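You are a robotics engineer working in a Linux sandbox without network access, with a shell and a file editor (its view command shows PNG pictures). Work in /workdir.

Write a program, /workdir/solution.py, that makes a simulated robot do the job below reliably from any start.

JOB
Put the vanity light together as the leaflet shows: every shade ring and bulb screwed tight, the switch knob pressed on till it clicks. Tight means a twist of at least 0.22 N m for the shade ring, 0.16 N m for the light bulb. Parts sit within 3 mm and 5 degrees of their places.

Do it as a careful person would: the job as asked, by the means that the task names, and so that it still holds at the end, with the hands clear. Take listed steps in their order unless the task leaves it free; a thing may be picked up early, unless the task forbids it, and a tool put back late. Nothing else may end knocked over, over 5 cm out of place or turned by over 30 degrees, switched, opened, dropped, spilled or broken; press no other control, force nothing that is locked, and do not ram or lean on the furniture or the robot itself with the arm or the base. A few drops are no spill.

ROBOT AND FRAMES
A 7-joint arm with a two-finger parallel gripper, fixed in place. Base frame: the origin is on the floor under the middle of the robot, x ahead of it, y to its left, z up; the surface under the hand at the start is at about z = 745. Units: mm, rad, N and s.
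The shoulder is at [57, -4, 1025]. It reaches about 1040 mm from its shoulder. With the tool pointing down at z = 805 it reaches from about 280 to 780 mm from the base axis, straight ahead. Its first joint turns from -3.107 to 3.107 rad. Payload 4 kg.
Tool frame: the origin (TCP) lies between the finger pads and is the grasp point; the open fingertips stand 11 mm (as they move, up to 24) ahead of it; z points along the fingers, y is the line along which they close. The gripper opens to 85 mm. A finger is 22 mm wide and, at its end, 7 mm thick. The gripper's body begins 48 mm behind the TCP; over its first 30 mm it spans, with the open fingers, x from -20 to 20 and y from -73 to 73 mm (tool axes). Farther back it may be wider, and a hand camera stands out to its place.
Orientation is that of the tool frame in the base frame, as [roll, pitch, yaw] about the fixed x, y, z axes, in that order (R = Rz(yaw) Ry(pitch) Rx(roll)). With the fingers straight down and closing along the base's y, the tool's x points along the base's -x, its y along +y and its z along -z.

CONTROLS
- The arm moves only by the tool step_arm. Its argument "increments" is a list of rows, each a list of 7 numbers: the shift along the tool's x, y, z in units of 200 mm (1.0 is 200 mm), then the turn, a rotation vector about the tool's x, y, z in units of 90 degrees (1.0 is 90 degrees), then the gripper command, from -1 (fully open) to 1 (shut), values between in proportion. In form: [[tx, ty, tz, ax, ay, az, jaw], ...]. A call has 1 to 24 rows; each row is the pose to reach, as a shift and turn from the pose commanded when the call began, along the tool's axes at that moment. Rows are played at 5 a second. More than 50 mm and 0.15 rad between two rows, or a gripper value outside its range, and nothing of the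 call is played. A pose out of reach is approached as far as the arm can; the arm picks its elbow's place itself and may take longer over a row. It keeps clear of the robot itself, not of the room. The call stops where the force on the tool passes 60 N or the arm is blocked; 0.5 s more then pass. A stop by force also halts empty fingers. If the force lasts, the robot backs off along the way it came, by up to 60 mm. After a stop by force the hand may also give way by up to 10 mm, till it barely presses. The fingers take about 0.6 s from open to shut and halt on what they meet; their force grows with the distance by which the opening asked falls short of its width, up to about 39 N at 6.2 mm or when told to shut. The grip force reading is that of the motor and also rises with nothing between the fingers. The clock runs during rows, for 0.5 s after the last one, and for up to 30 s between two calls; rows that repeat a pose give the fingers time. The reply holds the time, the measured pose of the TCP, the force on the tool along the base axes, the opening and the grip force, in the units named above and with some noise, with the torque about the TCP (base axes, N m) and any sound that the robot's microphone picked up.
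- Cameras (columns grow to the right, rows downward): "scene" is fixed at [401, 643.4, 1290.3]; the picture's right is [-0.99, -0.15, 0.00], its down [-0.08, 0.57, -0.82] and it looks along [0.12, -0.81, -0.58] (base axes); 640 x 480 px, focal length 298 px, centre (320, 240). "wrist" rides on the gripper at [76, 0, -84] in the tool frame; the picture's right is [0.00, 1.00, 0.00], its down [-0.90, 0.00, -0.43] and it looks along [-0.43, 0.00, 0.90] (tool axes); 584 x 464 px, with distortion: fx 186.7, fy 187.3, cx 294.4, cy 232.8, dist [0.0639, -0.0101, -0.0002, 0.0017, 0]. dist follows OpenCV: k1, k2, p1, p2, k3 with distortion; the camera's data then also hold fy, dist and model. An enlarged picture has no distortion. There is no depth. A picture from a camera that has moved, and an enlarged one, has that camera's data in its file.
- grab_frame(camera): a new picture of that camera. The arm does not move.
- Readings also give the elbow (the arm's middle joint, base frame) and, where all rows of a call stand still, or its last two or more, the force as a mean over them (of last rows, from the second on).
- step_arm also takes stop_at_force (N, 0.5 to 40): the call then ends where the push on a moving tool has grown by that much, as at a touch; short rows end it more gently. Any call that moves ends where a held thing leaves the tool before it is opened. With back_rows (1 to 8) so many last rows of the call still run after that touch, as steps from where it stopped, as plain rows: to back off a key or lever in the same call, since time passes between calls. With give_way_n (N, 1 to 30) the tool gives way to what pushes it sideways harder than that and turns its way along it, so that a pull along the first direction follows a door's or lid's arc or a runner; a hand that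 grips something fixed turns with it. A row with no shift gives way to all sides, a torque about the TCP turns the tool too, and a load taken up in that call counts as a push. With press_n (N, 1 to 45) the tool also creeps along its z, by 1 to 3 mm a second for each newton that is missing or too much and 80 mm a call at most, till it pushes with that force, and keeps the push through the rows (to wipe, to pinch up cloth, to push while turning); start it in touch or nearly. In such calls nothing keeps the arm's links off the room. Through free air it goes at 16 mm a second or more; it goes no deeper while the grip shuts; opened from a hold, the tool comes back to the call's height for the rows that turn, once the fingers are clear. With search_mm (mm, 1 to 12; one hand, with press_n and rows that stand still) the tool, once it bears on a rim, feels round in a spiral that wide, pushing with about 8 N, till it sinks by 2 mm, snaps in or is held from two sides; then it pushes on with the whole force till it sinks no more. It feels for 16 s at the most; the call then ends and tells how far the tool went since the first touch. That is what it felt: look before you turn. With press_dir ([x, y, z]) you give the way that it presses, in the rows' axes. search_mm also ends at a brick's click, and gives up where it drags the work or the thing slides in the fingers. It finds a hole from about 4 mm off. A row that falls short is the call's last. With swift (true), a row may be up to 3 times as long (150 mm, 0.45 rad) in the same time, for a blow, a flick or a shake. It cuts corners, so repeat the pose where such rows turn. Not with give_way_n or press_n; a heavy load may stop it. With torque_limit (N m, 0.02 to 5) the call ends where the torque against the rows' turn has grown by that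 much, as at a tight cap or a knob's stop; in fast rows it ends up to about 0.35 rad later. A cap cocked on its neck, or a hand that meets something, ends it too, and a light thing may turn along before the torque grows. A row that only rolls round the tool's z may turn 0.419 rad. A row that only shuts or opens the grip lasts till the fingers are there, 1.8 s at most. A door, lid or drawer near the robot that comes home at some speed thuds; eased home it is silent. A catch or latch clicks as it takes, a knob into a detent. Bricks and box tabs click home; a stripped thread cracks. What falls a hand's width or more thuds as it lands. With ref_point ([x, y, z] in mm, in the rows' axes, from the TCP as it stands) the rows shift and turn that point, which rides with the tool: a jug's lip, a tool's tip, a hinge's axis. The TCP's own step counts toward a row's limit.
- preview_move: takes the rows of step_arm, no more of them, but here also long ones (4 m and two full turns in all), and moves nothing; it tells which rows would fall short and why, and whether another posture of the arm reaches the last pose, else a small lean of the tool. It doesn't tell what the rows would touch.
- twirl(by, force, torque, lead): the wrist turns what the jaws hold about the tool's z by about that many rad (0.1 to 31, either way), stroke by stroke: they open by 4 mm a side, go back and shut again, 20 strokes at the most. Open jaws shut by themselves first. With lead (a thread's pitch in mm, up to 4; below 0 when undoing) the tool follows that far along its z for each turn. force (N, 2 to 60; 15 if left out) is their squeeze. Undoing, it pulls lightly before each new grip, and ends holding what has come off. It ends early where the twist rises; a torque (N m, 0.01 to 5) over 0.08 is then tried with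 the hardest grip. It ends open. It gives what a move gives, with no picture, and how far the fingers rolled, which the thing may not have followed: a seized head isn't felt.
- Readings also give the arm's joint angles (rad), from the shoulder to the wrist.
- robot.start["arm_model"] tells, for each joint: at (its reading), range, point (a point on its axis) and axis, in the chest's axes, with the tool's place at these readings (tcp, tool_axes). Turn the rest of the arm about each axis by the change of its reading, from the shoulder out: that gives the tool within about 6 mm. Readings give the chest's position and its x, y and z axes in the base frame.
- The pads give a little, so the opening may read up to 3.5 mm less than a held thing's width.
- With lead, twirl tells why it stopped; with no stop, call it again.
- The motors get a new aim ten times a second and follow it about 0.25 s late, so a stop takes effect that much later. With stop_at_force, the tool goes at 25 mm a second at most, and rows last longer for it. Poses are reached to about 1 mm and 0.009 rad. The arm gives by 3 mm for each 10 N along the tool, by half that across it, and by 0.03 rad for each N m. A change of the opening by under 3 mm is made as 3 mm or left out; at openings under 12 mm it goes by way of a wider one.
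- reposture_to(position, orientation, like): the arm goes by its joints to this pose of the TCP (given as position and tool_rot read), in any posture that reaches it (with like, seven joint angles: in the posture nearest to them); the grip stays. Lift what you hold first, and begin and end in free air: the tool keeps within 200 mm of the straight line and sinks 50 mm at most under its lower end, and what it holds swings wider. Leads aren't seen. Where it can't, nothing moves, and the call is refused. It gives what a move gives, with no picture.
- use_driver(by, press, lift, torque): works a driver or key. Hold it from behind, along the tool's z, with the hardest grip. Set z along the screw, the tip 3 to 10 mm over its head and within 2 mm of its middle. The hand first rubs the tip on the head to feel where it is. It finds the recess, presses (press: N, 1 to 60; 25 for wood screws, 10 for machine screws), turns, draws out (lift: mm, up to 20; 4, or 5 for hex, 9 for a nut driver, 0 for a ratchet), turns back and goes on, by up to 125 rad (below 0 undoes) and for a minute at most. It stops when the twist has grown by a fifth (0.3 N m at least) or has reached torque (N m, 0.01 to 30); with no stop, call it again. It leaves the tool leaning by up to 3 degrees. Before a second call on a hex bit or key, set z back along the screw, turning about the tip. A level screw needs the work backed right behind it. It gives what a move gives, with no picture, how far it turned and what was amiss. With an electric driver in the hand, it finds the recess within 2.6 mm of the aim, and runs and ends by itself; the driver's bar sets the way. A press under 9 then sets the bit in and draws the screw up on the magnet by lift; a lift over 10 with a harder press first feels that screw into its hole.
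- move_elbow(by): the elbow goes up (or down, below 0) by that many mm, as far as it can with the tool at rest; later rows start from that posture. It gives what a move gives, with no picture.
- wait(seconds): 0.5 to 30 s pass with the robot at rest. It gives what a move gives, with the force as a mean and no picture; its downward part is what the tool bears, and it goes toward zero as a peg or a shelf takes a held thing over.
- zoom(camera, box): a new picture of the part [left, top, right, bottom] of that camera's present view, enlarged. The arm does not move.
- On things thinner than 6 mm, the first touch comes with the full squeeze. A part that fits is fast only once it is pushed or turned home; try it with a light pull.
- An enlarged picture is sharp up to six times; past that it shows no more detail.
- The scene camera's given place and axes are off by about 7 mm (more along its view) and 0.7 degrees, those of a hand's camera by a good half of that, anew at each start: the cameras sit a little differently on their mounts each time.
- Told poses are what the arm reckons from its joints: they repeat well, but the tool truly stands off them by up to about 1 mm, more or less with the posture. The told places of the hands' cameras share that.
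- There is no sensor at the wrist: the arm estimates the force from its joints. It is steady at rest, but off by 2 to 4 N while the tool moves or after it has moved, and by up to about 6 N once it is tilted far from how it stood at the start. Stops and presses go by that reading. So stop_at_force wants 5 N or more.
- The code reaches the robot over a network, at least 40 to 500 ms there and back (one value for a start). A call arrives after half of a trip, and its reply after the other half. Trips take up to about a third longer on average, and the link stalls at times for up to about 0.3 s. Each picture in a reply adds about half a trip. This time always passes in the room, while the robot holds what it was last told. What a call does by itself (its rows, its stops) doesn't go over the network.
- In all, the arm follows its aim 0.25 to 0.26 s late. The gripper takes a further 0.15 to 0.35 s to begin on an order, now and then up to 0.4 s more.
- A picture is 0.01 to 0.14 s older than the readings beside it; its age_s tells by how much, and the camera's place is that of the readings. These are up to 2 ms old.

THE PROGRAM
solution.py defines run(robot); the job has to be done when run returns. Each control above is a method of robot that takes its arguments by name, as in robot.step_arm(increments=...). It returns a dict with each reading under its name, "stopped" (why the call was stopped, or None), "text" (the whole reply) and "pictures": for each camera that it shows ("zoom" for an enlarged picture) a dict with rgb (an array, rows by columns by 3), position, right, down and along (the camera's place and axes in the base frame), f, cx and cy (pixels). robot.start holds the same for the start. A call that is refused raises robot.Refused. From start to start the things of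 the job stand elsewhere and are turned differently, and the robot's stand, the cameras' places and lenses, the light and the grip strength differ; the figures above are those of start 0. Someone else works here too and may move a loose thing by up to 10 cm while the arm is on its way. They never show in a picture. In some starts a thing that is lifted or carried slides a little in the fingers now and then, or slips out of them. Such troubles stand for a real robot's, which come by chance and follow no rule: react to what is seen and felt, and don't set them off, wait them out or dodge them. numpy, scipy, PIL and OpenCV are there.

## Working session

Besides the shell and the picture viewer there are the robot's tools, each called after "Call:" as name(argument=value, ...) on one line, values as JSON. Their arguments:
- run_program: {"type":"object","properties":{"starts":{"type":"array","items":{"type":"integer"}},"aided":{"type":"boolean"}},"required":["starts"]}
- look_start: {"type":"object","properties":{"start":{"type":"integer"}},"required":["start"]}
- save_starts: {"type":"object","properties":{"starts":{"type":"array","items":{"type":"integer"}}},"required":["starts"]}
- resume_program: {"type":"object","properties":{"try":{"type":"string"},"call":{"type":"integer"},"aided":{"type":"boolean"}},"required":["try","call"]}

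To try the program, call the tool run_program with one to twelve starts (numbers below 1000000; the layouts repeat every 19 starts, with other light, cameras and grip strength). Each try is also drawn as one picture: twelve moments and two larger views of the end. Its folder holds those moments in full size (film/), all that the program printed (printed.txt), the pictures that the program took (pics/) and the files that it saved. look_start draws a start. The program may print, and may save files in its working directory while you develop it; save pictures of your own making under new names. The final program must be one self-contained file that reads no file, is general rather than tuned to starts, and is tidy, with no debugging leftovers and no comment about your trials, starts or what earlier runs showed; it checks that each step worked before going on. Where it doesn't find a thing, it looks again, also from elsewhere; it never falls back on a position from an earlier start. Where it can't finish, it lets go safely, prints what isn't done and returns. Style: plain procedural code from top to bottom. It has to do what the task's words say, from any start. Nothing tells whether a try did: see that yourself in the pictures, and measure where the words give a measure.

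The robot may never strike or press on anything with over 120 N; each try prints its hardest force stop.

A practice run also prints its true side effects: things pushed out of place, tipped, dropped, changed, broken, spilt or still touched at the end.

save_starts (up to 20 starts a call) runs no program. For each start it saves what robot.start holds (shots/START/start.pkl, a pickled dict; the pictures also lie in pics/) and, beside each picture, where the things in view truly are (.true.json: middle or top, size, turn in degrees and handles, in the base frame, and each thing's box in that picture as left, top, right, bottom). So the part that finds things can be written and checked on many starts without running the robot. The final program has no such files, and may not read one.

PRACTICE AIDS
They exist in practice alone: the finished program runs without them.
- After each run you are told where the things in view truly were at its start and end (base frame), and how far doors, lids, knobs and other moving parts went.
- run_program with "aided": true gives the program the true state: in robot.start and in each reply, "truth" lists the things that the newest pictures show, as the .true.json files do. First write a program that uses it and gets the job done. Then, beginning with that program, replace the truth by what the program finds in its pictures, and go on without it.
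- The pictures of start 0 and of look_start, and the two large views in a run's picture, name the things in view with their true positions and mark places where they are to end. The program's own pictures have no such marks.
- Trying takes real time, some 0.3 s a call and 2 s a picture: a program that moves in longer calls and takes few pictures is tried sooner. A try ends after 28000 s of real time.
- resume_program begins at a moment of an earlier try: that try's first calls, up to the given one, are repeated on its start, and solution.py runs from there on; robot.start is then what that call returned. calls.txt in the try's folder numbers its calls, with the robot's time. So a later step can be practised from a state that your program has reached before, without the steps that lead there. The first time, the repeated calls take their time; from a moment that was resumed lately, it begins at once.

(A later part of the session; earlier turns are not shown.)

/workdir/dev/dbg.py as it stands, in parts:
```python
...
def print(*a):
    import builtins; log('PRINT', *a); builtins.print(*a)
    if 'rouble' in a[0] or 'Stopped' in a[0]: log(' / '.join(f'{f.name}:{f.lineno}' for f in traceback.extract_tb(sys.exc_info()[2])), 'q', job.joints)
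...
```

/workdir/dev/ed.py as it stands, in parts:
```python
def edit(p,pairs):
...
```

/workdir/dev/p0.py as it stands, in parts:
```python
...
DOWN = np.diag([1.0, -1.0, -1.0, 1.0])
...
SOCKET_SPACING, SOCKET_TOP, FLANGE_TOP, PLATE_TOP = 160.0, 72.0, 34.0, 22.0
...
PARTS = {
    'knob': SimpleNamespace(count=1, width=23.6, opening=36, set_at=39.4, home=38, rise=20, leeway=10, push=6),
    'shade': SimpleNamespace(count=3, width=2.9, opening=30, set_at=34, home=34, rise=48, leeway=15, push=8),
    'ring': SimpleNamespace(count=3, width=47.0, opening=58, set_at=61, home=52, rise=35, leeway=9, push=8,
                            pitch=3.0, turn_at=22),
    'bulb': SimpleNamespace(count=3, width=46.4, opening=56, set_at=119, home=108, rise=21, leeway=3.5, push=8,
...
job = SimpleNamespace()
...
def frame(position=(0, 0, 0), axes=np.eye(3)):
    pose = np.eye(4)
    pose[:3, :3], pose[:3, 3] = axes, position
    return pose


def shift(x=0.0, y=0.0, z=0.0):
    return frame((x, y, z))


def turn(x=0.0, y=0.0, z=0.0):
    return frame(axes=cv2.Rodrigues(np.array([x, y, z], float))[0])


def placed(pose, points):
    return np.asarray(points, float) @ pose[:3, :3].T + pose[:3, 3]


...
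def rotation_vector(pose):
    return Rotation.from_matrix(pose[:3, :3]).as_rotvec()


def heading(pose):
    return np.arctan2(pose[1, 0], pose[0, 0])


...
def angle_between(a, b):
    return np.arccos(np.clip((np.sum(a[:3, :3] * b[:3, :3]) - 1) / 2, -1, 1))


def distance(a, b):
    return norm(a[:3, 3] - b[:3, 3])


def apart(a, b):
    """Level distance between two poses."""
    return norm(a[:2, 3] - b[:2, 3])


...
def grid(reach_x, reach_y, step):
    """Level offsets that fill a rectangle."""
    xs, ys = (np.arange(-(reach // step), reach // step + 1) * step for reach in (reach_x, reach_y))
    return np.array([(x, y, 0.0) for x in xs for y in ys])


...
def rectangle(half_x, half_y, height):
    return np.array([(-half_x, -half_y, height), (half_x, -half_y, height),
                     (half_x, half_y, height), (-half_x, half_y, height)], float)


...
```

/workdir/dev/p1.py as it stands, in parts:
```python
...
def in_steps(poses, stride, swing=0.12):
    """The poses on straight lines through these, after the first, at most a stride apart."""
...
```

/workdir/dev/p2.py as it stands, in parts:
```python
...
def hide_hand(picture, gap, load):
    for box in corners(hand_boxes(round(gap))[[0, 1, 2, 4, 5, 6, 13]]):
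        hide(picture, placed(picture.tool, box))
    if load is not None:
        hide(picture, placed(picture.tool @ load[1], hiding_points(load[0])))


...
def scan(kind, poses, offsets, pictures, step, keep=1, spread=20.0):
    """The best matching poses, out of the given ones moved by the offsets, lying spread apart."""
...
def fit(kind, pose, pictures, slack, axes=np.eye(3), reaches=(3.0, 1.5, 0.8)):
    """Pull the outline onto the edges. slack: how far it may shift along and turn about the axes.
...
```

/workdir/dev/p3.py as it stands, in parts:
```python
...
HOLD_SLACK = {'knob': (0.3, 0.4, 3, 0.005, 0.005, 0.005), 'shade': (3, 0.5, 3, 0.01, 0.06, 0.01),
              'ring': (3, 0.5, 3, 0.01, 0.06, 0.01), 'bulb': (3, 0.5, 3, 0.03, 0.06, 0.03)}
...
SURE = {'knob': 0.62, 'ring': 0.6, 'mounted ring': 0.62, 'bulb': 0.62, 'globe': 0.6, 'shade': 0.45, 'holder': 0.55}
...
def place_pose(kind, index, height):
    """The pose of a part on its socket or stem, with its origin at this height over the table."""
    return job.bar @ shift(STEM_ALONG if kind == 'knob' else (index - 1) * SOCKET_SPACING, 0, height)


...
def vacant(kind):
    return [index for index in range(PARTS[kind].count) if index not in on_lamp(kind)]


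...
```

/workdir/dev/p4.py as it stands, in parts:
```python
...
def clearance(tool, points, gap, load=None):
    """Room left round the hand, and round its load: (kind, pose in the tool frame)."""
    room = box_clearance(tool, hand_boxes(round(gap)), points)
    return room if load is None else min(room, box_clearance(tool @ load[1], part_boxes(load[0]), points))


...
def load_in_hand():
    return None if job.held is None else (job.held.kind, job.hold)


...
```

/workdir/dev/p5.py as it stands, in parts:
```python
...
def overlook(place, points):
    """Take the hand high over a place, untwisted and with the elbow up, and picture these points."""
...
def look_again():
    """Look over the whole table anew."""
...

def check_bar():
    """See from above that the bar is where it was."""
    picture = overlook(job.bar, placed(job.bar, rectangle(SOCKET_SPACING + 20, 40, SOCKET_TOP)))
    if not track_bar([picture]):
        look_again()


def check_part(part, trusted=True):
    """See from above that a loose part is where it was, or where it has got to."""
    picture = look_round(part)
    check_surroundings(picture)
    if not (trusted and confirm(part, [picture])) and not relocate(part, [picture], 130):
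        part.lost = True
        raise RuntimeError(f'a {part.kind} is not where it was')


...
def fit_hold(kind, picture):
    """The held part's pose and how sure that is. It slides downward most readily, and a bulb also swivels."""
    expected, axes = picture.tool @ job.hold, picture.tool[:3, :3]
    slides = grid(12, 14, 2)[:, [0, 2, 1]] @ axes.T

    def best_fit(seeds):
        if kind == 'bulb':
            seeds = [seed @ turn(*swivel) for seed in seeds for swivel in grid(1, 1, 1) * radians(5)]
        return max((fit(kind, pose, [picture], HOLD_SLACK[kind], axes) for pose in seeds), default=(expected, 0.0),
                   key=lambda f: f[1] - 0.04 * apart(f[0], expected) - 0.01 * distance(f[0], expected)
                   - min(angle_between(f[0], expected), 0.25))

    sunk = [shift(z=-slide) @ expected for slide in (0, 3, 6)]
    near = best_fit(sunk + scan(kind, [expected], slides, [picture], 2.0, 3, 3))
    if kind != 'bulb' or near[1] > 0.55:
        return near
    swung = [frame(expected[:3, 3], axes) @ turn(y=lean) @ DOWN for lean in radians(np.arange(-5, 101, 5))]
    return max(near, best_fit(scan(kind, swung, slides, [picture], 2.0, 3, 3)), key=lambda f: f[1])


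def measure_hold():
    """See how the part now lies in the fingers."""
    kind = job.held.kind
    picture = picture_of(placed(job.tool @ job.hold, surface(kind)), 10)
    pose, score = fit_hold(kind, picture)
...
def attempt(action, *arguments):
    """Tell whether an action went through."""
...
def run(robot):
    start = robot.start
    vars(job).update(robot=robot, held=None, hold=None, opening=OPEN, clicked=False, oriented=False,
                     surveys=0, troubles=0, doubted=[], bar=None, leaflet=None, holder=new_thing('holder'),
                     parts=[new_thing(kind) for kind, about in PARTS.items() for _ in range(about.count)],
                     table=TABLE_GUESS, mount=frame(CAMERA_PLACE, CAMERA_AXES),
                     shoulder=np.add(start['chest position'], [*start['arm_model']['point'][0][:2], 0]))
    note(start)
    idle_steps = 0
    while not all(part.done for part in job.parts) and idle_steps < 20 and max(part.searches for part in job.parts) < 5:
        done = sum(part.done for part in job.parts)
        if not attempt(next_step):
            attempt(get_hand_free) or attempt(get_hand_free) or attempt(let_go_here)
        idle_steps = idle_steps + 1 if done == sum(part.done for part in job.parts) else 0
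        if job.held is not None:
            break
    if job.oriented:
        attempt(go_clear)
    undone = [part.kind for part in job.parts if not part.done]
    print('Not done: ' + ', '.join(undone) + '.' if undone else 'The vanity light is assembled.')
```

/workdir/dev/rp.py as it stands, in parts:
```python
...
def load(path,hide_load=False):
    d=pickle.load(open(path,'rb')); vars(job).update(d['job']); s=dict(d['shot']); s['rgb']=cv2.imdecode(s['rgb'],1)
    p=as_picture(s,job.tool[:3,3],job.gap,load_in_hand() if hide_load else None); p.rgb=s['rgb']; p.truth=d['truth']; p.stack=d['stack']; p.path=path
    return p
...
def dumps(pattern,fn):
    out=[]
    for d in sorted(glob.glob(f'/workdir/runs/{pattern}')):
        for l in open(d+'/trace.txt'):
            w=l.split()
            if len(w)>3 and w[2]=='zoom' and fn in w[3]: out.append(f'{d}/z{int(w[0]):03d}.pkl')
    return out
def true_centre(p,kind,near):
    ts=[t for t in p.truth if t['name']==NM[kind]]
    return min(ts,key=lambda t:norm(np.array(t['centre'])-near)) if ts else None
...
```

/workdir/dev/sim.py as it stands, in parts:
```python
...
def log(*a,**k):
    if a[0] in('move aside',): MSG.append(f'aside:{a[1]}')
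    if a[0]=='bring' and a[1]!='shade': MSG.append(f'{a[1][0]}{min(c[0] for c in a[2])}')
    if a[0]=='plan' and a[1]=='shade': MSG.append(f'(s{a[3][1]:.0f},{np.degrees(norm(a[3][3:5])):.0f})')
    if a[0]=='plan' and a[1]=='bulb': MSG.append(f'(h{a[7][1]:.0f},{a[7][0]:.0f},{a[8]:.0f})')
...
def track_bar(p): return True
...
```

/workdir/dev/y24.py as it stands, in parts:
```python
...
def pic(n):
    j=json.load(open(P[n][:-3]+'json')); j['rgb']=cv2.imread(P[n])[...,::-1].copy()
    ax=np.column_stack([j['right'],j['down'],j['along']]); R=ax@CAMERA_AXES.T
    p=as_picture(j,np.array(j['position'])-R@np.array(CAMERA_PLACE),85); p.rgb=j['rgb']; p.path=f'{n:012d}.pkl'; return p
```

```bash
cd /workdir && cat dev/p4.py; sed -n 268,296p dev/p5.py; cat dev/y24.py dev/y25.py dev/rp.py dev/scen4.py dev/build.sh dev/dbg.py dev/ed.py
```

```text
# ---------------------------------------------------------------- planning

HARD = 6.0


def obstacles(without=(), extra=()):
    things = [(thing.kind, thing.pose) for thing in job.parts + [job.holder]
              if not thing.lost and not any(thing is other for other in [job.held, *without])]
    things += [('bar', job.bar), ('leaflet', job.leaflet), *extra]
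    return np.vstack([placed(pose, surface(kind)) for kind, pose in things if pose is not None])


def box_clearance(pose, boxes, points):
    """The least distance, up to 30, from these boxes to the points and to the table."""
    over_table = placed(pose, corners(boxes))[..., 2].min() - job.table
    local = (points - pose[:3, 3]) @ pose[:3, :3]
    local = local[((local > boxes[:, 0].min(axis=0) - 30) & (local < boxes[:, 1].max(axis=0) + 30)).all(axis=1), None]
    outside = np.maximum(np.maximum(boxes[:, 0] - local, local - boxes[:, 1]), 0)
    return min(over_table, np.sqrt((outside ** 2).sum(axis=2).min(initial=900.0)))


def clearance(tool, points, gap, load=None):
    """Room left round the hand, and round its load: (kind, pose in the tool frame)."""
    room = box_clearance(tool, hand_boxes(round(gap)), points)
    return room if load is None else min(room, box_clearance(tool @ load[1], part_boxes(load[0]), points))


def routes(start, end, points, gap, load=None, roll=None):
    """Ways from start to end that keep clear of everything, the more direct and lower ones first."""
    def clear(poses, room):
        return all(clearance(pose, points, gap, load) >= room for pose in poses)

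    leaving, arriving = (min(clearance(pose, points, gap, load), 8) for pose in (start, end))
    if arriving < 1:
        return
    near = distance(start, end) < 130 and angle_between(start, end) < 0.6
    if near and clear(in_steps([start, end], 10), max(min(leaving, arriving) - 2, 0.5)):
        yield [end]
    first, last = polar(start), polar(end)
    first[5] += 0 if roll is None else wrapped(first[5] - roll) + roll - first[5]
    turns = [0, -2 * pi * np.sign(last[5] - first[5])] if abs(last[5] - first[5]) > 2.5 else [0]
    lowest = max(min(first[2], last[2]), job.table + 130 * (load is None))
    for extra, inward, upright in product(turns, (0, 120), (False, True)):
        for height in np.arange(lowest, job.table + 440, 20):
            mixes = np.linspace(first, last + [0, 0, 0, 0, 0, extra], 7)
            mixes[:, 2] = np.maximum(mixes[:, 2], height)
            mixes[1:-1, 1] -= inward
            mixes[2:-2, 3:5] *= not upright
            level = [within_reach(from_polar(*mix)) for mix in mixes]
            if clear(level, 18) and clear(in_steps(level, 25, 0.2), 18):
                if (clear(in_steps([start, level[0]], 10), leaving - 3)
                        and clear(in_steps([level[-1], end], 10), max(arriving - 3, 0.5))):
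                    yield level + [end]
                break


def load_in_hand():
    return None if job.held is None else (job.held.kind, job.hold)


def way_to(pose, onward=()):
    """A clear way to the pose that the arm can follow, and go on from through further poses; or None."""
    ways = routes(job.tool, pose, obstacles(), job.gap, load_in_hand(), job.joints[6])
    return next((way for way in ways if can_follow([*way, *onward])), None)


def go_clear():
    """Raise the hand well over everything, drawn in toward the robot."""
    azimuth, radius, height, _, _, twist = polar(job.tool)
    high = from_polar(azimuth, np.clip(radius, 380, 500), max(height, job.table + 300), twist=np.clip(twist, -2, 2))
    way = way_to(high)
    if way is None:
        follow([within_reach(shift(z=max(job.table + 300 - height, 0)) @ job.tool)])
        reposture(high)
    else:
        follow(way)


def unwind(pose):
    """Go high up and, by the joints, into the posture that suits this pose."""
    go_clear()
    azimuth, radius, _, lean_x, lean_y, twist = polar(pose)
    radius = np.clip(radius, 380, 560)
    for share in (1.0, 0.7, 0.4, 0.0):
        high = within_reach(from_polar(azimuth, radius, job.table + 330, share * lean_x, share * lean_y, twist))
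        if abs(joint_angles(high)[5]) < 1.95:
            break
    reposture(high)


def travel(pose, onward=()):
    way = way_to(pose, onward)
    if way is None:
        unwind(pose)
        way = way_to(pose, onward)
    if way is None:
        raise RuntimeError('no clear way for the arm')
    follow(way)


def strain(pose):
    """How awkward a pose is for the arm (inf: out of reach, or outside the area known to be free)."""
    span = norm(wrist(pose))
    outside = job.area[:, :2] @ (wrist(pose) + job.shoulder)[:2] + job.area[:, 2]
    if not 258 < span < 730 or pose[2, 2] > -0.3 or outside.max() > 130:
        return np.inf
    swivel, flex, roll = joint_angles(pose)[4:]
    if abs(flex) > 1.95 or abs(roll) > 2.85:
        return np.inf
    return ((max(span - 700, 295 - span, 0) / 35) ** 2 + (roll / 2.7) ** 4 + (swivel / 2.0) ** 4 + 0.5 * (flex < 0)
            + 0.5 * (abs(flex) < 0.25) * abs(swivel) + (tilt(pose) / 0.8) ** 2 + max(outside.max(), 0) / 100)


def best_poses(poses, rise, points, gap, count, biases=0):
    """The easiest of these poses for the open hand to come to and go from, each with its cost."""
    boxes = hand_boxes(round(gap)).copy()
    boxes[:, 0, 2] -= 50
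    extremes = corners(hand_boxes(round(gap))).reshape(-1, 3)
    costs = biases + np.array([strain(pose) if (extremes @ pose[2, :3]).min() + pose[2, 3] > job.table + 3 else np.inf
                               for pose in poses])
    found = []
    for index in np.argsort(costs)[:np.isfinite(costs).sum()]:
        pose = poses[index]
        if len(found) >= count and costs[index] > sorted(f[0] for f in found)[count - 1]:
            break
        if all(250 < norm(wrist(other)) < 733 for other in (pose @ shift(z=-30), shift(z=rise) @ pose)):
            room = box_clearance(pose, boxes, points)
            if room > 2:
                found.append((costs[index] + (max(8 - room, 0) / 4) ** 2, pose))
    return sorted(found, key=lambda f: f[0])[:count]


def shade_hold(lean, flip, skew, depth):
    """The tool on a shade's wall: leaning along the wall, and skewed from it toward the outside."""
    wall = shift(0, 65.5, 60) @ turn(x=radians(-20)) @ shift(-6 * round(lean), 0, -depth)
    return wall @ turn(x=-skew) @ turn(y=lean) @ DOWN @ turn(z=flip) @ shift(z=depth - 28)


@lru_cache(maxsize=None)
def holds(kind):
    """The ways to hold a part: (cost, the tool's pose in the part's frame before the fingers shut, and after)."""
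    if kind == 'shade':
        # A skewed hold reaches farther, and tips the shade as the fingers shut.
        skews = zip(radians([0, 12, 22, 32, 40]), (18, 18, 18, 15, 14), (0.0, 1.4, 2.0, 4.0, 5.5))
        return [(abs(lean) + risk, shade_hold(lean, flip, skew, depth), shade_hold(lean, flip, 0, depth))
                for skew, depth, risk in skews for lean in radians([0, 15, -15, 30, -30]) for flip in (0, pi)]
    if kind == 'bulb':
        # Leaning below 0, the globe hides the bulb's base from the camera.
        # Shallow holds clear the holder's top, but leave the globe little room to slide.
        ways = [(4.0 * (lean < 0) + 2 * abs(skew) + risk, turn(y=lean) @ turn(x=skew) @ DOWN @ shift(z=-depth))
                for lean in radians([0, *range(9, 85, 10), *range(-29, -85, -10)])
                for skew in radians([0, 16, -16]) for depth, risk in ((5, 0.0), (9, 1.0), (14.5, 3.5))]
        ways += [(depth - 12, turn(z=roll) @ turn(y=lean) @ DOWN @ shift(z=-depth))
                 for lean in radians([78, -78]) for roll in radians([0, 5, 10]) for depth in (17, 19, 20.7)]
    else:
        height, depth = {'knob': (7, 11), 'ring': (7, 12.5)}[kind]
        ways = [(1.5 * abs(lean), shift(z=height) @ turn(y=lean) @ DOWN @ shift(z=-depth))
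                for lean in radians([0, 5, -5, 12, -12, 20, -20, 30, -30, 45, -45, 60, -60])]
        # A slanting hold from either end gives the part a quarter turn on the table.
        height, depth = {'knob': (1, 24), 'ring': (5, 14)}[kind]
        ways += [(3.0, turn(x=end) @ shift(z=height) @ turn(y=lean) @ DOWN @ shift(z=-depth))
                 for lean in radians([33, -33, 45, -45, 57, -57]) for end in (0, pi)]
        # A square hold, by the sides or by the ends, shifts it as it lies.
        by_ends = {'knob': 17, 'ring': 31}[kind]
        ways += [(cost, turn(y=pi / 2) @ turn(z=twist + flip) @ DOWN @ shift(z=-depth))
                 for cost, twist, depth in ((3.0, 0, 17), (4.0, pi / 2, by_ends)) for flip in (0, pi)]
    return [(cost, hold, hold) for cost, hold in ways]


def spun(kind, pose, hold):
    """The tool's poses for one hold on a part, for all turns of the part that look alike."""
    count = 6 if kind == 'shade' else 24
    return [pose @ turn(z=2 * pi * k / count) @ hold for k in range(count)]


def transfers(part, goal, rise, now=None, then=None):
    """(cost, hold, hold once shut, tool pose to take the part, tool pose to put it at the goal), cheapest first."""
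    now = obstacles() if now is None else now
    then = obstacles([part]) if then is None else then
    opening, options = PARTS[part.kind].opening, []
    for cost, hold, shut in holds(part.kind):
        cost += sum(1.5 for tried in part.tried if angle_between(hold, tried) < 0.3)
        picks = best_poses(spun(part.kind, part.pose, hold), 25, now, opening, 2)
        places = best_poses(spun(part.kind, goal, shut), rise, then, opening, 3) if picks else []
        options += [(cost + a + b + 0.1 * abs(polar(pick)[5] - polar(place)[5]), hold, shut, pick, place)
                    for (a, pick), (b, place) in product(picks, places)]
    return sorted(options, key=lambda option: option[0])


def backed_off(pick):
    return within_reach(pick @ shift(z=-85))


def choose_transfer(part, goal, rise):
    """The cheapest transfer whose whole way the arm can follow: (way there, hold, shut, pick, place), or None."""
    approaches = {}
    for _, hold, shut, pick, place in transfers(part, goal, rise)[:60]:
        load, lifted = (part.kind, inv(shut)), shift(z=25) @ pick
        if id(pick) not in approaches:
            approaches[id(pick)] = way_to(backed_off(pick), [pick, lifted])
        there = approaches[id(pick)]
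        if there is not None:
            for carry in routes(lifted, shift(z=rise) @ place, obstacles([part]), PARTS[part.kind].width, load):
                if can_follow(there + [pick, lifted] + carry + [place]):
                    return there, hold, shut, pick, place
    return None


def hiding_points(kind):
    """The points of a held part that block the view; a shade's glass does not."""
    return surface(kind)[surface(kind)[:, 2] < 5] if kind == 'shade' else surface(kind)


def viewpoint(near, target, radius):
    """Go to a pose close to near from which the camera looks down on a level circle, past the hand and its load."""
    probe = SimpleNamespace(tool=np.eye(4), f=187.0, centre=np.array([294, 233]), clear=np.zeros((464, 584), np.uint8))
    probe.clear[50:330, 70:-70] = 1
    hide_hand(probe, job.gap, load_in_hand())
    rim, points = placed(target, circle(radius, 0, 6)[:, :3]), obstacles()
    offsets = [offset + [0, 0, z] for offset in grid(90, 90, 15) for z in range(0, 106, 15)]
    poses = (shift(*offset) @ near for offset in sorted(offsets, key=lambda offset: norm(offset * [1, 1, 1.5])))
    views = (pose for pose in poses
             if (pose @ job.mount)[2, 3] - target[2, 3] > 0.6 * apart(pose @ job.mount, target)
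             and in_view(probe, project(probe, placed(inv(pose), rim))).all()
             and 262 < norm(wrist(pose)) < 728 and clearance(pose, points, job.gap, load_in_hand()) > 12)
    for count, pose in zip(range(10), views):
        if count == 4:
            unwind(pose)
        way = way_to(pose)
        if way is not None:
            return follow(way)
    raise RuntimeError('found no place to look from')

def take_aim(index, near):
    """Look at the held part and at its place on the lamp, from elsewhere if need be."""
    kind = job.held.kind
    target, radius = (stem_pose(), 11) if kind == 'knob' else (socket_pose(index), 21)
    for retry in range(3):
        viewpoint(shift(*elsewhere(15 * retry)) @ near, target, radius)
        if attempt(measure_hold) and attempt(measure_place, kind, index):
            return
    raise RuntimeError(f'the {kind} cannot be aimed')


def placing_pose(goal, rise, planned):
    """The tool's pose that puts the held part at the goal, as like the planned one as may be."""
    poses = spun(job.held.kind, goal, inv(job.hold))
    biases = np.array([3 * angle_between(pose, planned) for pose in poses])
    best = best_poses(poses, rise, obstacles(), PARTS[job.held.kind].opening, 1, biases)
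    if not best:
        raise RuntimeError(f'the {job.held.kind} cannot be placed as it is held')
    return best[0][1]


def withdraw():
    follow([job.tool @ shift(z=-30), within_reach(job.tool @ shift(z=-55))], stride=10)


def let_go():
    part, job.held = job.held, None
    part.pose = job.tool @ job.hold
exec(open('/workdir/dev/rp.py').read())
import json
run='runs/035_start207'
calls=[l.split() for l in open(run+'/calls.txt')]
z=[int(c[0]) for c in calls if c[-1]=='zoom']
P=dict(zip(z,sorted(glob.glob(run+'/pics/*_zoom.png'))))
print(json.load(open(P[181][:-3]+'json')).keys())
job.mount=frame(CAMERA_PLACE,CAMERA_AXES); job.table=745
def pic(n):
    j=json.load(open(P[n][:-3]+'json')); j['rgb']=cv2.imread(P[n])[...,::-1].copy()
    ax=np.column_stack([j['right'],j['down'],j['along']]); R=ax@CAMERA_AXES.T
    p=as_picture(j,np.array(j['position'])-R@np.array(CAMERA_PLACE),85); p.rgb=j['rgb']; p.path=f'{n:012d}.pkl'; return p
exec(open('/workdir/dev/y24.py').read())
print(open(run+'/calls.txt').read().splitlines()[149:182])
def table_fit(n,near):
    p=pic(n); seeds=scan('shade',resting_poses('shade'),grid(90,90,6)+[*near,0],[p],6.,3,30)
    pose,s=max((fit('shade',q,[p],(5,5,4,.001,.001,.1),reaches=(5,3,1.5,.8)) for q in seeds),key=lambda f:f[1])
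    print(n,round(s,2),pose[:3,3],np.degrees(heading(pose))%60,'tool',p.tool[:3,3],polar(p.tool)); return p,pose
job.shoulder=np.array([60,0,1025.])
p,sh=table_fit(150,(809,507)); p155,sh=table_fit(155,(809,507)); table_fit(184,(809,507)); table_fit(189,(809,507));table_fit(192,(809,507));table_fit(198,(809,507));table_fit(202,(809,507));table_fit(207,(809,507))
pick=p155.tool@shift(z=85)
cands=[(distance(pose,pick)+100*angle_between(pose,pick),c,hold,shut) for c,hold,shut in holds('shade') for pose in spun('shade',sh,hold)]
d,c,hold,shut=min(cands,key=lambda x:x[0]); print(d,c,np.degrees(angle_between(hold,shut)))
ims=[]
for n in (164,171):
    p=pic(n); p.clear[:]=0; p.clear[3:-3,3:-3]=1; hide_hand(p,2.9,None)
    exp=p.tool@inv(shut); axes=p.tool[:3,:3]
    sw=[p.tool@shift(z=10)@turn(y=a)@shift(z=-10)@inv(shut) for a in radians(np.arange(-40,41,4))]
    slides=grid(30,20,2)[:,[0,2,1]]@axes.T
    seeds=scan('shade',sw,slides,[p],2.,5,5)
    pose,s=max((fit('shade',q,[p],HOLD_SLACK['shade'],axes) for q in seeds),key=lambda f:f[1])
    print(n,s,(inv(p.tool)@pose-inv(shut))[:3,3],np.degrees(rotation_vector(inv(p.tool)@pose@shut)),'pose',pose[:3,3],'exp',exp[:3,3],np.degrees(tilt(pose)),np.degrees(tilt(exp)))
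    ims.append(draw(p,[('shade',exp,(0,0,255)),('shade',pose)],str(n)))
ims.append(draw(p155,[('shade',sh)],'155'))
sheet(ims,3)
# replay helper: load a dumped zoom picture with the job's state
import pickle,glob,time,sys,re
exec(''.join(open(f'/workdir/dev/p{i}.py').read() for i in range(6)))
np.set_printoptions(precision=2,suppress=True,linewidth=170,legacy='1.25')
def log(*a,**k): pass
NM={'knob': 'switch knob', 'shade': 'glass shade', 'ring': 'shade ring', 'bulb': 'light bulb', 'globe': 'light bulb'}
job.doubted=[]
def load(path,hide_load=False):
    d=pickle.load(open(path,'rb')); vars(job).update(d['job']); s=dict(d['shot']); s['rgb']=cv2.imdecode(s['rgb'],1)
    p=as_picture(s,job.tool[:3,3],job.gap,load_in_hand() if hide_load else None); p.rgb=s['rgb']; p.truth=d['truth']; p.stack=d['stack']; p.path=path
    return p
_IDX={}
def dumps(pattern,fn):
    out=[]
    for d in sorted(glob.glob(f'/workdir/runs/{pattern}')):
        for l in open(d+'/trace.txt'):
            w=l.split()
            if len(w)>3 and w[2]=='zoom' and fn in w[3]: out.append(f'{d}/z{int(w[0]):03d}.pkl')
    return out
def true_centre(p,kind,near):
    ts=[t for t in p.truth if t['name']==NM[kind]]
    return min(ts,key=lambda t:norm(np.array(t['centre'])-near)) if ts else None
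def draw(p,items=(),txt='',scale=1):
    im=p.rgb.copy()
    for kind,pose,*c in items:
        for u in project(p,placed(pose,outline(kind,pose,camera(p)[:3,3],2.)[:,:3])): cv2.circle(im,tuple(int(round(v)) for v in np.clip(u,-999,999)),1,c[0] if c else (255,0,0),-1)
    cv2.putText(im,txt or p.path[-16:-4],(5,20),0,.6,(0,255,0),2)
    return cv2.resize(im,None,fx=scale,fy=scale,interpolation=cv2.INTER_AREA)
def sheet(ims,cols,out='/workdir/v/a.jpg'):
    h,w=ims[0].shape[:2]; ims=[cv2.resize(i,(w,h)) for i in ims]; ims+=[np.zeros_like(ims[0])]*(-len(ims)%cols)
    cv2.imwrite(out,np.vstack([np.hstack(ims[i:i+cols]) for i in range(0,len(ims),cols)])[...,::-1])


_transfers = transfers
def transfers(part, goal, rise, now=None, then=None):
    options = _transfers(part, goal, rise, now, then)
    if part.kind == 'shade' and apart(part.pose, shift(60, 0)) > 850:
        steep = [o for o in options if angle_between(o[1], o[2]) > radians(38)] or [o for o in options if angle_between(o[1], o[2]) > radians(30)]
        log('steep', len(steep), len(options))
        return steep or options
    return options
_next = next_step
def next_step():
    if all(p.done for p in job.parts if p.kind == 'shade'):
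        for p in job.parts: p.done = True
        return
    _next()
#!/bin/bash
cd /workdir/dev; cat p0.py p1.py p2.py p3.py p4.py p5.py dbg.py > ../solution.py; python3 -m pyflakes ../solution.py 2>/dev/null || python3 -c "import ast;ast.parse(open('../solution.py').read())"


import pickle, time, traceback, sys
np.set_printoptions(precision=2, suppress=True, linewidth=200, legacy='1.25')
_L = SimpleNamespace(n=0, t=0, calls=0, f=None, g=None, t0=time.time(), truth=[])
_N = {'knob': 'switch knob', 'shade': 'glass shade', 'ring': 'shade ring', 'bulb': 'light bulb', 'globe': 'light bulb'}
def _true(kind, pose):
    c = placed(pose, {'shade': [0, 0, 30], 'bulb': [0, 0, -18], 'globe': [0, 0, -18]}.get(kind, [0, 0, 0]))
    ts = [t for t in _L.truth if t['name'] == _N.get(kind)]
    if not ts: return ''
    t = min(ts, key=lambda t: norm(t['centre'] - c))
    return f' | true-est {np.round(t["centre"] - c, 1)} tilt {t["tilt"]} est {np.degrees(tilt(pose)):.0f}'
def log(*a, dbg=None, at=None):
    s = f'[{_L.calls} {_L.t:.0f}s] ' + ' '.join(str(np.round(x, 2) if isinstance(x, float) else x) for x in a)
    if at is not None: s += _true(*at)
    if dbg is not None:
        pic, kind, pose = dbg
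        s += _true(kind, pose)
        im = (pic.smooth ** 2 * 255).astype(np.uint8); im[pic.clear == 0] //= 2
        e = outline(kind, pose, camera(pic)[:3, 3], 2.)
        for u in project(pic, placed(pose, e[:, :3])): cv2.circle(im, tuple(int(round(v)) for v in np.clip(u, -999, 999)), 1, (255, 0, 0), -1)
        cv2.imwrite(f'd{_L.calls:03d}_{a[0]}_{kind}.jpg', im[..., ::-1])
    _L.f.write(s + '\n'); _L.f.flush()
class _R:
    def __init__(s, r): s.r = r; s.start = r.start; s.Refused = r.Refused
    def __getattr__(s, n):
        def f(**k):
            r = getattr(s.r, n)(**k); _L.calls += 1; _L.t = r.get('time_s', _L.t)
            if r.get('truth'): _L.truth = r['truth']
            if n == 'zoom':
                z = dict(r['pictures']['zoom']); z['rgb'] = cv2.imencode('.png', z['rgb'])[1]
                pickle.dump(dict(shot=z, truth=r.get('truth'), job={a: b for a, b in vars(job).items() if a != 'robot'}, stack=[f.name for f in traceback.extract_stack()]), open(f'z{_L.calls:03d}.pkl', 'wb'))
            fr = sys._getframe(1); st = []
            while fr and len(st) < 4: st.append(fr.f_code.co_name); fr = fr.f_back
            if n != 'preview_move':
                _L.g.write(f'{_L.calls} {_L.t:.1f} {n} {"<".join(st)} {({a: b for a, b in k.items() if a != "increments"})} rows {len(k.get("increments", []))} p {r.get("position")} F {r.get("force")} T {r.get("torque")} gap {r.get("finger_gap")} ff {r.get("finger_force")} q {r.get("joint angles")} {r.get("stopped")} {r.get("heard")}\n')
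                if n == 'zoom' and r.get('truth'): _L.g.write('    ' + '; '.join(f'{t["name"].split()[-1]} {[int(v) for v in t["centre"]]} {t["yaw"]:.0f} {t["tilt"]}' for t in r['truth'] if t['name'] in list(_N.values()) + ['lamp bar', 'bulb holder', 'leaflet']) + '\n')
                _L.g.flush()
            if n != 'twirl' and (r.get('stopped') or r.get('heard')): log('  >>', n, str(r.get('stopped'))[:70], r.get('heard'), r.get('position'), r.get('force'), r.get('finger_gap'))
            if n == 'twirl' and r.get('heard'): log('  >> heard', r['heard'])
            if 'would fall short' in r: log('  preview:', r['would fall short'][:150])
            return r
        return f
def print(*a):
    import builtins; log('PRINT', *a); builtins.print(*a)
    if 'rouble' in a[0] or 'Stopped' in a[0]: log(' / '.join(f'{f.name}:{f.lineno}' for f in traceback.extract_tb(sys.exc_info()[2])), 'q', job.joints)
_run = run
def run(robot):
    _L.f = open('log.txt', 'w'); _L.g = open('trace.txt', 'w')
    try: _run(_R(robot))
    finally: log('end; real', round(time.time() - _L.t0), 'cpu', round(time.process_time()))
def edit(p,pairs):
    p='/workdir/dev/'+p; s=open(p).read()
    for a,b in pairs:
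        if isinstance(a,tuple):
            i=s.index(a[0]); j=s.index(a[1],i) if a[1] else len(s); s=s[:i]+b+s[j:]
        else:
            assert s.count(a)==1,(p,a,s.count(a)); s=s.replace(a,b)
    open(p,'w').write(s)
```

```bash
cd /workdir && sed -n 296,322p dev/p5.py; ls runs | tail -5; ls runs/035_start207 | head -20; cat dev/sim.py; cat dev/final.py; du -sh runs; df -h . | tail -1
```

```text
    part.pose = job.tool @ job.hold
    set_fingers(PARTS[part.kind].opening)
    withdraw()


def put_on(index, place):
    """Set the held part on its socket or stem. Where it catches on the rim, lift it and try beside."""
    part, about = job.held, PARTS[job.held.kind]
    tries = np.vstack([np.zeros(3), circle(1.5, 0, 1)[:, :3], circle(3.0, 0, 1.5)[:, :3]])
    for count in (5, len(tries)):
        take_aim(index, shift(z=about.rise + 12) @ place)
        place = placing_pose(place_pose(part.kind, index, about.set_at), about.rise, place)
        travel(shift(z=about.rise) @ place)
        height = 0.0
        for offset in tries[:count]:
            aim = shift(*offset) @ place
            follow([shift(z=max(height + 5, about.rise - 3)) @ aim], stride=10)
            feel_way(shift(z=-7) @ aim, about.push)
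            height = job.tool[2, 3] - place[2, 3]
            log('put on', part.kind, job.tool[:3, 3] - place[:3, 3])
            if part.kind == 'ring' and height < -4.5:
                job.hold = job.hold @ turn(x=pi)
                follow([shift(z=about.rise) @ aim], stride=10)
                raise RuntimeError('the ring meets no thread, so it is upside down')
            if height < about.leeway:
                part.socket = index
                return let_go()
035_start205
035_start206
035_start207
035_start208
035_start209
calls.txt
film
film.png
pics
printed.txt
solution.py
# planning-only rehearsal: kinematic stand-in for the robot, perfect vision
exec(open('/workdir/dev/plan.py').read())
MSG=[]
def log(*a,**k):
    if a[0] in('move aside',): MSG.append(f'aside:{a[1]}')
    if a[0]=='bring' and a[1]!='shade': MSG.append(f'{a[1][0]}{min(c[0] for c in a[2])}')
    if a[0]=='plan' and a[1]=='shade': MSG.append(f'(s{a[3][1]:.0f},{np.degrees(norm(a[3][3:5])):.0f})')
    if a[0]=='plan' and a[1]=='bulb': MSG.append(f'(h{a[7][1]:.0f},{a[7][0]:.0f},{a[8]:.0f})')
def can_follow(poses):
    prev=job.joints[6]
    for p in in_steps([job.tool]+list(poses),40,.2):
        q=joint_angles(p)
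        if not 250<norm(wrist(p))<736 or abs(q[5])>2.1: return False
    return True
MINROOM=[99]
def play(poses,**k):
    job.tool=poses[-1]; job.joints=joint_angles(job.tool); job.gap=job.opening if job.opening else job.gap
    return dict(stopped=None)
def set_fingers(o):
    job.opening=o; job.gap=o if o else {36:23.6,30:2.9,58:47,56:46.4}.get(round(job.gap),0)
_feel=feel_way
def feel_way(pose,force=8.0):
    if job.held is not None and sys._getframe(1).f_code.co_name=='put_on': pose=shift(z=7)@pose
    play([pose]); return 0.
def hole_is_up(k,p): return stance(k.pose)==INVERTED
def picture_of(*a): return None
def confirm(*a): return True
def check_surroundings(p): pass
def track_bar(p): return True
def measure_hold(): pass
def measure_place(*a): pass
def reposture(p): MSG.append('REPOST'); play([p])
_let=let_go
def let_go():
    p=job.held; _let(); p.pose=at_rest(p.kind,p.pose) if p.socket is None else place_pose(p.kind,p.socket,PARTS[p.kind].set_at)
def finish(part):
    home = place_pose(part.kind, part.socket, PARTS[part.kind].home); twist = np.clip(polar(job.tool)[5], -1.5, 1.5)
    viewpoint(pointing_down(placed(home, [0, 0, surface(part.kind)[:, 2].max() + 45]), twist), home, 50 if part.kind == 'shade' else 28)
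    if part.kind in('ring','bulb'):
        g=part.pose[:3,3]+[0,0,PARTS[part.kind].turn_at]; set_fingers(62); travel(pointing_down(g+[0,0,50],twist))
        if tilt(pointing_down(g))>.01: MSG.append(f'lean{np.degrees(tilt(pointing_down(g))):.1f}')
    part.pose=home; part.done=True
def rehearse(n,mod=None):
    MSG.clear(); setup(n); job.robot=SimpleNamespace(Refused=KeyError,start=None); job.oriented=True; job.room_made=False; job.troubles=0; job.doubted=[]
    if mod: mod()
    play([from_polar(0,450,1050)]); t0=time.time()
    try:
        for k in range(45):
            if all(p.done for p in job.parts): break
            next_step()
        else: MSG.append('ENDLESS')
    except RuntimeError as e:
        import traceback; MSG.append('FAIL '+str(e)+' '+'/'.join(f.name for f in traceback.extract_tb(sys.exc_info()[2])))
    print(n,f'{time.time()-t0:.0f}s',' '.join(MSG),flush=True)
if __name__=='__main__':
    for n in sys.argv[1:]: rehearse(int(n))
import re, ast, builtins, collections
src = ''.join(open(f'/workdir/dev/p{i}.py').read() for i in range(6))
src = ''.join(l for l in src.splitlines(True) if not re.match(r'\s*log\(', l))
assert 'log(' not in src
open('/workdir/solution.py', 'w').write(src)
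tree = ast.parse(src)
loads = collections.Counter(n.id for n in ast.walk(tree) if isinstance(n, ast.Name) and isinstance(n.ctx, ast.Load))
top = set()
for node in tree.body:
    if isinstance(node, ast.FunctionDef): top.add(node.name)
    elif isinstance(node, (ast.Import, ast.ImportFrom)): top |= {a.asname or a.name for a in node.names}
    elif isinstance(node, ast.Assign): top |= {n.id for t in node.targets for n in ast.walk(t) if isinstance(n, ast.Name)}
print('unused top:', [n for n in top if not loads[n]])
for f in tree.body:
    if isinstance(f, ast.FunctionDef):
        st = {n.id for n in ast.walk(f) if isinstance(n, ast.Name) and isinstance(n.ctx, ast.Store)} | {a.arg for n in ast.walk(f) if isinstance(n, ast.arguments) for a in n.args + ([n.vararg] if n.vararg else []) + ([n.kwarg] if n.kwarg else [])} | {n.name for n in ast.walk(f) if isinstance(n, (ast.FunctionDef, ast.ExceptHandler)) and n is not f and n.name}
        ld = {n.id for n in ast.walk(f) if isinstance(n, ast.Name) and isinstance(n.ctx, ast.Load)}
        if st - ld - {'_'}: print('unused in', f.name, st - ld - {'_'})
        if ld - st - top - set(dir(builtins)): print('UNDEFINED in', f.name, ld - st - top - set(dir(builtins)))
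        if st & top: print('shadows in', f.name, st & top)
print(len(src.splitlines()), 'lines; longest', max(map(len, src.splitlines())), sum(len(l) > 120 for l in src.splitlines()), 'over 120')
7.5G	runs
/dev/vda        252G  9.3G   72G  12% /
```

```bash
cd /workdir && cat > dev/y26.py <<'E'
import glob,re,numpy as np
for d in sorted(glob.glob('/workdir/runs/0*')):
    try: L=[l for l in open(d+'/trace.txt') if l.startswith('    ')]
    except: continue
    bar=None; worst=[]
    for l in L:
        th=re.findall(r'(\w+) \[(-?\d+), (-?\d+), (-?\d+)\] (-?\d+) (\S+?);? ?',l)
        for n,x,y,z,yaw,t in th:
            if n=='bar': bar=float(yaw)
        for n,x,y,z,yaw,t in th:
            if n=='shade' and bar is not None and 806<=int(z)<=810: worst.append((float(yaw)-bar+30)%60-30)
    if worst: print(d[-14:],len(worst),min(worst),max(worst),end=' | ')
E
python3 dev/y26.py
```

```text
ns/020_start38 150 -3.0 1.0 | ns/020_start39 132 0.0 0.0 | ns/020_start40 126 0.0 0.0 | ns/020_start41 144 -2.0 1.0 | ns/020_start42 178 0.0 1.0 | ns/020_start43 186 0.0 1.0 | ns/022_start44 147 0.0 1.0 | ns/022_start45 303 0.0 1.0 | ns/022_start46 570 0.0 1.0 | ns/022_start48 171 0.0 1.0 | ns/022_start49 168 0.0 1.0 | ns/022_start50 156 0.0 0.0 | ns/022_start51 435 0.0 0.0 | ns/022_start52 204 0.0 1.0 | ns/022_start53 159 0.0 0.0 | ns/022_start54 156 0.0 0.0 | ns/022_start55 423 0.0 0.0 | ns/022_start66 252 0.0 0.0 | ns/023_start56 171 0.0 0.0 | ns/023_start57 168 0.0 1.0 | ns/023_start58 165 0.0 1.0 | ns/023_start59 147 0.0 0.0 | ns/023_start60 177 0.0 1.0 | ns/023_start61 147 -1.0 0.0 | ns/023_start62 156 0.0 1.0 | ns/023_start64 147 0.0 0.0 | ns/023_start65 147 0.0 0.0 | ns/023_start70 216 0.0 0.0 | ns/023_start74 163 0.0 1.0 | s/024_start104 240 0.0 1.0 | ns/024_start76 102 -1.0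 0.0 | ns/024_start77 189 0.0 0.0 | ns/024_start78 339 0.0 0.0 | ns/024_start80 171 -1.0 0.0 | ns/024_start83 243 0.0 1.0 | ns/025_start86 297 0.0 0.0 | ns/025_start87 216 0.0 0.0 | ns/025_start88 216 0.0 0.0 | ns/025_start89 174 0.0 0.0 | ns/025_start90 258 -1.0 0.0 | ns/025_start91 471 0.0 0.0 | ns/025_start92 30 0.0 0.0 | ns/025_start93 279 0.0 1.0 | ns/025_start94 375 -1.0 0.0 | ns/025_start95 162 0.0 1.0 | s/032_start107 156 -1.0 0.0 | s/032_start108 147 0.0 0.0 | s/032_start109 147 0.0 0.0 | s/032_start110 150 -1.0 0.0 | s/032_start111 159 0.0 1.0 | s/032_start112 159 0.0 1.0 | s/032_start113 168 -1.0 0.0 | s/032_start114 177 0.0 0.0 | s/032_start115 165 0.0 0.0 | s/032_start123 92 0.0 0.0 | s/033_start100 21 0.0 0.0 | s/033_start102 21 0.0 0.0 | s/033_start105 21 0.0 0.0 | s/033_start107 21 0.0 0.0 | s/033_start108 21 0.0 0.0 | s/033_start111 21 0.0 0.0 | s/033_start123 21 0.0 1.0 | ns/033_start96 21 0.0 0.0 | s/034_start107 156 0.0 0.0 | s/034_start110 147 0.0 1.0 | s/034_start113 156 0.0 0.0 | s/034_start116 149 -1.0 0.0 | s/034_start117 147 0.0 0.0 | s/034_start118 147 -1.0 0.0 | s/034_start119 147 0.0 0.0 | s/034_start142 156 0.0 1.0 | 
```

```bash
cd /workdir && cat > dev/e_.py <<'E'
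exec(open('/workdir/dev/ed.py').read())
edit('p5.py',[
(('def check_bar():','def check_part('),'''def sight_turn(shade, picture):
    """How far a picture from above shows a shade turned on its socket (0 where it cannot be made out)."""
    home = place_pose('shade', shade.socket, PARTS['shade'].home)
    seeds = scan('shade', [home @ turn(z=yaw) for yaw in radians(range(-30, 30, 4))], grid(2, 2, 2), [picture], 3.0)
    pose, score = max((fit('shade', seed, [picture], (1, 1, 1, 0.001, 0.001, 0.1)) for seed in seeds + [home]),
                      key=lambda f: f[1])
    log('shade turn', shade.socket, round(score, 2), round(np.degrees(heading(inv(home) @ pose)), 1))
    return heading(inv(home) @ pose) * (score > SURE['shade'])


def check_bar():
    """See from above that the bar is where it was, and that the shades without a ring still lie along it."""
    picture = overlook(job.bar, placed(job.bar, rectangle(SOCKET_SPACING + 20, 40, SOCKET_TOP)))
    if not track_bar([picture]):
        look_again()
    for part in job.parts:
        if part.kind == 'shade' and part.done and part.socket in vacant('ring') and part.moves < 3:
            if abs(sight_turn(part, picture)) > radians(3):
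                part.done, part.moves = False, part.moves + 1
                raise RuntimeError('a shade has turned on its socket')


'''),
('''    expected, axes = picture.tool @ job.hold, picture.tool[:3, :3]
    slides = grid(12, 14, 2)[:, [0, 2, 1]] @ axes.T

    def best_fit(seeds):
        if kind == 'bulb':
            seeds = [seed @ turn(*swivel) for seed in seeds for swivel in grid(1, 1, 1) * radians(5)]
        return max((fit(kind, pose, [picture], HOLD_SLACK[kind], axes) for pose in seeds), default=(expected, 0.0),
                   key=lambda f: f[1] - 0.04 * apart(f[0], expected) - 0.01 * distance(f[0], expected)
                   - min(angle_between(f[0], expected), 0.25))

    sunk = [shift(z=-slide) @ expected for slide in (0, 3, 6)]
    near = best_fit(sunk + scan(kind, [expected], slides, [picture], 2.0, 3, 3))
    if kind != 'bulb' or near[1] > 0.55:
        return near
    swung = [frame(expected[:3, 3], axes) @ turn(y=lean) @ DOWN for lean in radians(np.arange(-5, 101, 5))]
    return max(near, best_fit(scan(kind, swung, slides, [picture], 2.0, 3, 3)), key=lambda f: f[1])
''','''    expected, axes = picture.tool @ job.hold, picture.tool[:3, :3]
    slides = grid(12, 14, 2)[:, [0, 2, 1]] @ axes.T

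    def best_fit(seeds, doubt=1.0):
        if kind == 'bulb':
            seeds = [seed @ turn(*swivel) for seed in seeds for swivel in grid(1, 1, 1) * radians(5)]
        return max((fit(kind, pose, [picture], HOLD_SLACK[kind], axes) for pose in seeds), default=(expected, 0.0),
                   key=lambda f: f[1] - doubt * (0.04 * apart(f[0], expected) + 0.01 * distance(f[0], expected)
                                                 + min(angle_between(f[0], expected), 0.25)))

    sunk = [shift(z=-slide) @ expected for slide in (0, 3, 6)]
    near = best_fit(sunk + scan(kind, [expected], slides, [picture], 2.0, 3, 3))
    if kind not in ('bulb', 'shade') or near[1] > 0.55:
        return near
    if kind == 'bulb':
        swung = [frame(expected[:3, 3], axes) @ turn(y=lean) @ DOWN for lean in radians(np.arange(-5, 101, 5))]
        farther = best_fit(scan(kind, swung, slides, [picture], 2.0, 3, 3))
    else:
        swung = [picture.tool @ turn(y=lean) @ shift(z=14) @ job.hold for lean in radians(np.arange(-12, 13, 4))]
        farther = best_fit(scan(kind, swung, slides, [picture], 2.0, 4, 4), 0.1)
    return max(near, farther, key=lambda f: f[1])
'''),
('''    idle_steps = 0
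    while not all(part.done for part in job.parts) and idle_steps < 20 and max(part.searches for part in job.parts) < 5:
        done = sum(part.done for part in job.parts)
        if not attempt(next_step):
            attempt(get_hand_free) or attempt(get_hand_free) or attempt(let_go_here)
        idle_steps = idle_steps + 1 if done == sum(part.done for part in job.parts) else 0
''','''    idle_steps, most_done = 0, 0
    while not all(part.done for part in job.parts) and idle_steps < 20 and max(part.searches for part in job.parts) < 5:
        if not attempt(next_step):
            attempt(get_hand_free) or attempt(get_hand_free) or attempt(let_go_here)
        done = sum(part.done for part in job.parts)
        idle_steps, most_done = (0, done) if done > most_done else (idle_steps + 1, most_done)
'''),
])
edit('p4.py',[
('''def routes(start, end, points, gap, load=None, roll=None):
    """Ways from start to end that keep clear of everything, the more direct and lower ones first."""
    def clear(poses, room):
        return all(clearance(pose, points, gap, load) >= room for pose in poses)
''','''def sagged(load):
    """The load as it would hang after a slide in the fingers. Only a shade can slide far and stay in them."""
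    return ('shade', shift(z=15) @ load[1]) if load is not None and load[0] == 'shade' else load


def routes(start, end, points, gap, load=None, roll=None):
    """Ways from start to end that keep clear of everything, the more direct and lower ones first."""
    def clear(poses, room, carried=load):
        return all(clearance(pose, points, gap, carried) >= room for pose in poses)
'''),
('''            if clear(level, 18) and clear(in_steps(level, 25, 0.2), 18):''','''            if clear(level, 18, sagged(load)) and clear(in_steps(level, 25, 0.2), 18, sagged(load)):'''),
('''clearance(pose, points, job.gap, load_in_hand()) > 12)''','''clearance(pose, points, job.gap, sagged(load_in_hand())) > 12)'''),
])
E
python3 dev/e_.py && python3 dev/final.py && cat >> dev/sim.py <<'E'
E
sed -i 's/^def track_bar(p): return True/def track_bar(p): return True\ndef sight_turn(*a): return 0./' dev/sim.py; nproc
```

```text
unused top: ['run']
1802 lines; longest 120 0 over 120
2
```

```bash
cd /workdir && cat > dev/y27.py <<'E'
exec(open('/workdir/dev/y25.py').read().split("ims=[]")[0])
for n in (164,171):
    p=pic(n); p.clear[:]=0; p.clear[3:-3,3:-3]=1; hide_hand(p,2.9,None)
    job.hold=inv(shut); t=time.time()
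    pose,s=fit_hold('shade',p); print(n,s,(inv(p.tool)@pose-inv(shut))[:3,3],np.degrees(rotation_vector(inv(p.tool)@pose@shut)),time.time()-t)
out=[]
for f in dumps('03[234]*','measure_hold')+dumps('02[345]*','measure_hold'):
    d=pickle.load(open(f,'rb'))
    if d['job']['held'].kind!='shade': continue
    p=load(f); pose,s=fit_hold('shade',p); tc=true_centre(p,'shade',placed(pose,[0,0,30]))
    e=np.array(tc['centre'])-placed(pose,[0,0,30]) if tc else np.zeros(3)
    out.append((s,norm(e)))
    if s<.58 or norm(e)>2.5: print(f[-24:],round(s,2),e,(inv(p.tool)@pose-job.hold)[:3,3])
out=np.array(out); print(len(out),np.percentile(out[:,0],[0,5,50,95]),np.percentile(out[:,1],[50,95,100]))
E
OMP_NUM_THREADS=1 python3 dev/y27.py 2>&1 | tail -30
```

```text
dict_keys(['position', 'right', 'down', 'along', 'f', 'cx', 'cy', 'age_s'])
['150 265.5 s zoom', '151 267.7 s step_arm', '152 268.0 s preview_move', '153 268.1 s preview_move', '154 273.2 s step_arm', '155 273.4 s zoom', '156 275.1 s step_arm', '157 278.7 s step_arm', '158 282.4 s step_arm', '159 284.4 s step_arm', '160 286.3 s step_arm', '161 286.5 s preview_move', '162 291.6 s step_arm', '163 293.2 s step_arm', '164 293.3 s zoom', '165 293.6 s preview_move', '166 294.9 s step_arm', '167 295.0 s zoom', '168 295.3 s preview_move', '169 296.6 s step_arm', '170 297.6 s step_arm', '171 297.8 s zoom', '172 298.4 s preview_move', '173 303.6 s step_arm', '174 304.6 s step_arm', '175 306.4 s step_arm', '176 308.6 s step_arm', '177 310.5 s step_arm', '178 312.9 s step_arm', '179 314.0 s preview_move', '180 319.1 s step_arm', '181 319.2 s zoom', '182 319.8 s preview_move']
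150 0.84 [810.01 505.37 743.37] 57.146262500279 tool [ 556.7   334.47 1014.3 ] [   0.59  598.82 1014.3    -0.     -0.8    -0.  ]
155 0.75 [809.85 505.6  741.2 ] 57.332205980018415 tool [711.23 453.28 867.13] [  0.61 793.45 867.13  -0.08  -0.55   1.44]
184 0.84 [823.79 515.74 742.97] 57.81563912271853 tool [ 552.31  343.6  1013.44] [   0.61  600.36 1013.44   -0.01   -0.75   -0.01]
189 0.81 [823.27 515.13 742.72] 57.880398423262605 tool [722.03 458.71 867.48] [  0.61 805.42 867.48  -0.06  -0.55  -1.68]
192 0.83 [823.45 515.5  743.05] 57.85626708176165 tool [ 551.    343.19 1014.75] [   0.61  599.05 1014.75   -0.     -0.75   -0.  ]
198 0.58 [823.   516.06 741.95] 58.074118169662555 tool [775.48 423.42 865.46] [  0.53 831.39 865.46  -0.02  -0.62   2.48]
202 0.83 [823.6  515.32 742.92] 57.921662428829265 tool [ 551.92  342.72 1013.64] [   0.61  599.54 1013.64    0.     -0.75    0.  ]
207 0.43 [822.77 513.77 746.42] 52.75200319295426 tool [777.69 427.76 865.23] [  0.54 835.5  865.23  -0.02  -0.62  -0.66]
4.028720060433251 1.4 11.999999999999988
164 0.7380952380952381 [-0.06  0.45 19.93] [ 0.15 -0.36  0.09] 0.22258472442626953
171 0.4940239043824701 [ 4.03  1.24 16.58] [-0.57  3.54 -0.32] 0.19942069053649902
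ns/032_start107/z103.pkl 0.58 [ 0.05 -0.27 -0.  ] [-0.11  0.4  -0.25]
ns/034_start118/z135.pkl 0.55 [-0.37 -0.56 -0.22] [0.28 0.26 0.28]
uns/024_start80/z131.pkl 0.58 [-0.83 -0.53 -0.54] [-0.66  1.76 -0.58]
158 [0.55 0.62 0.74 0.82] [0.86 1.58 1.98]
```

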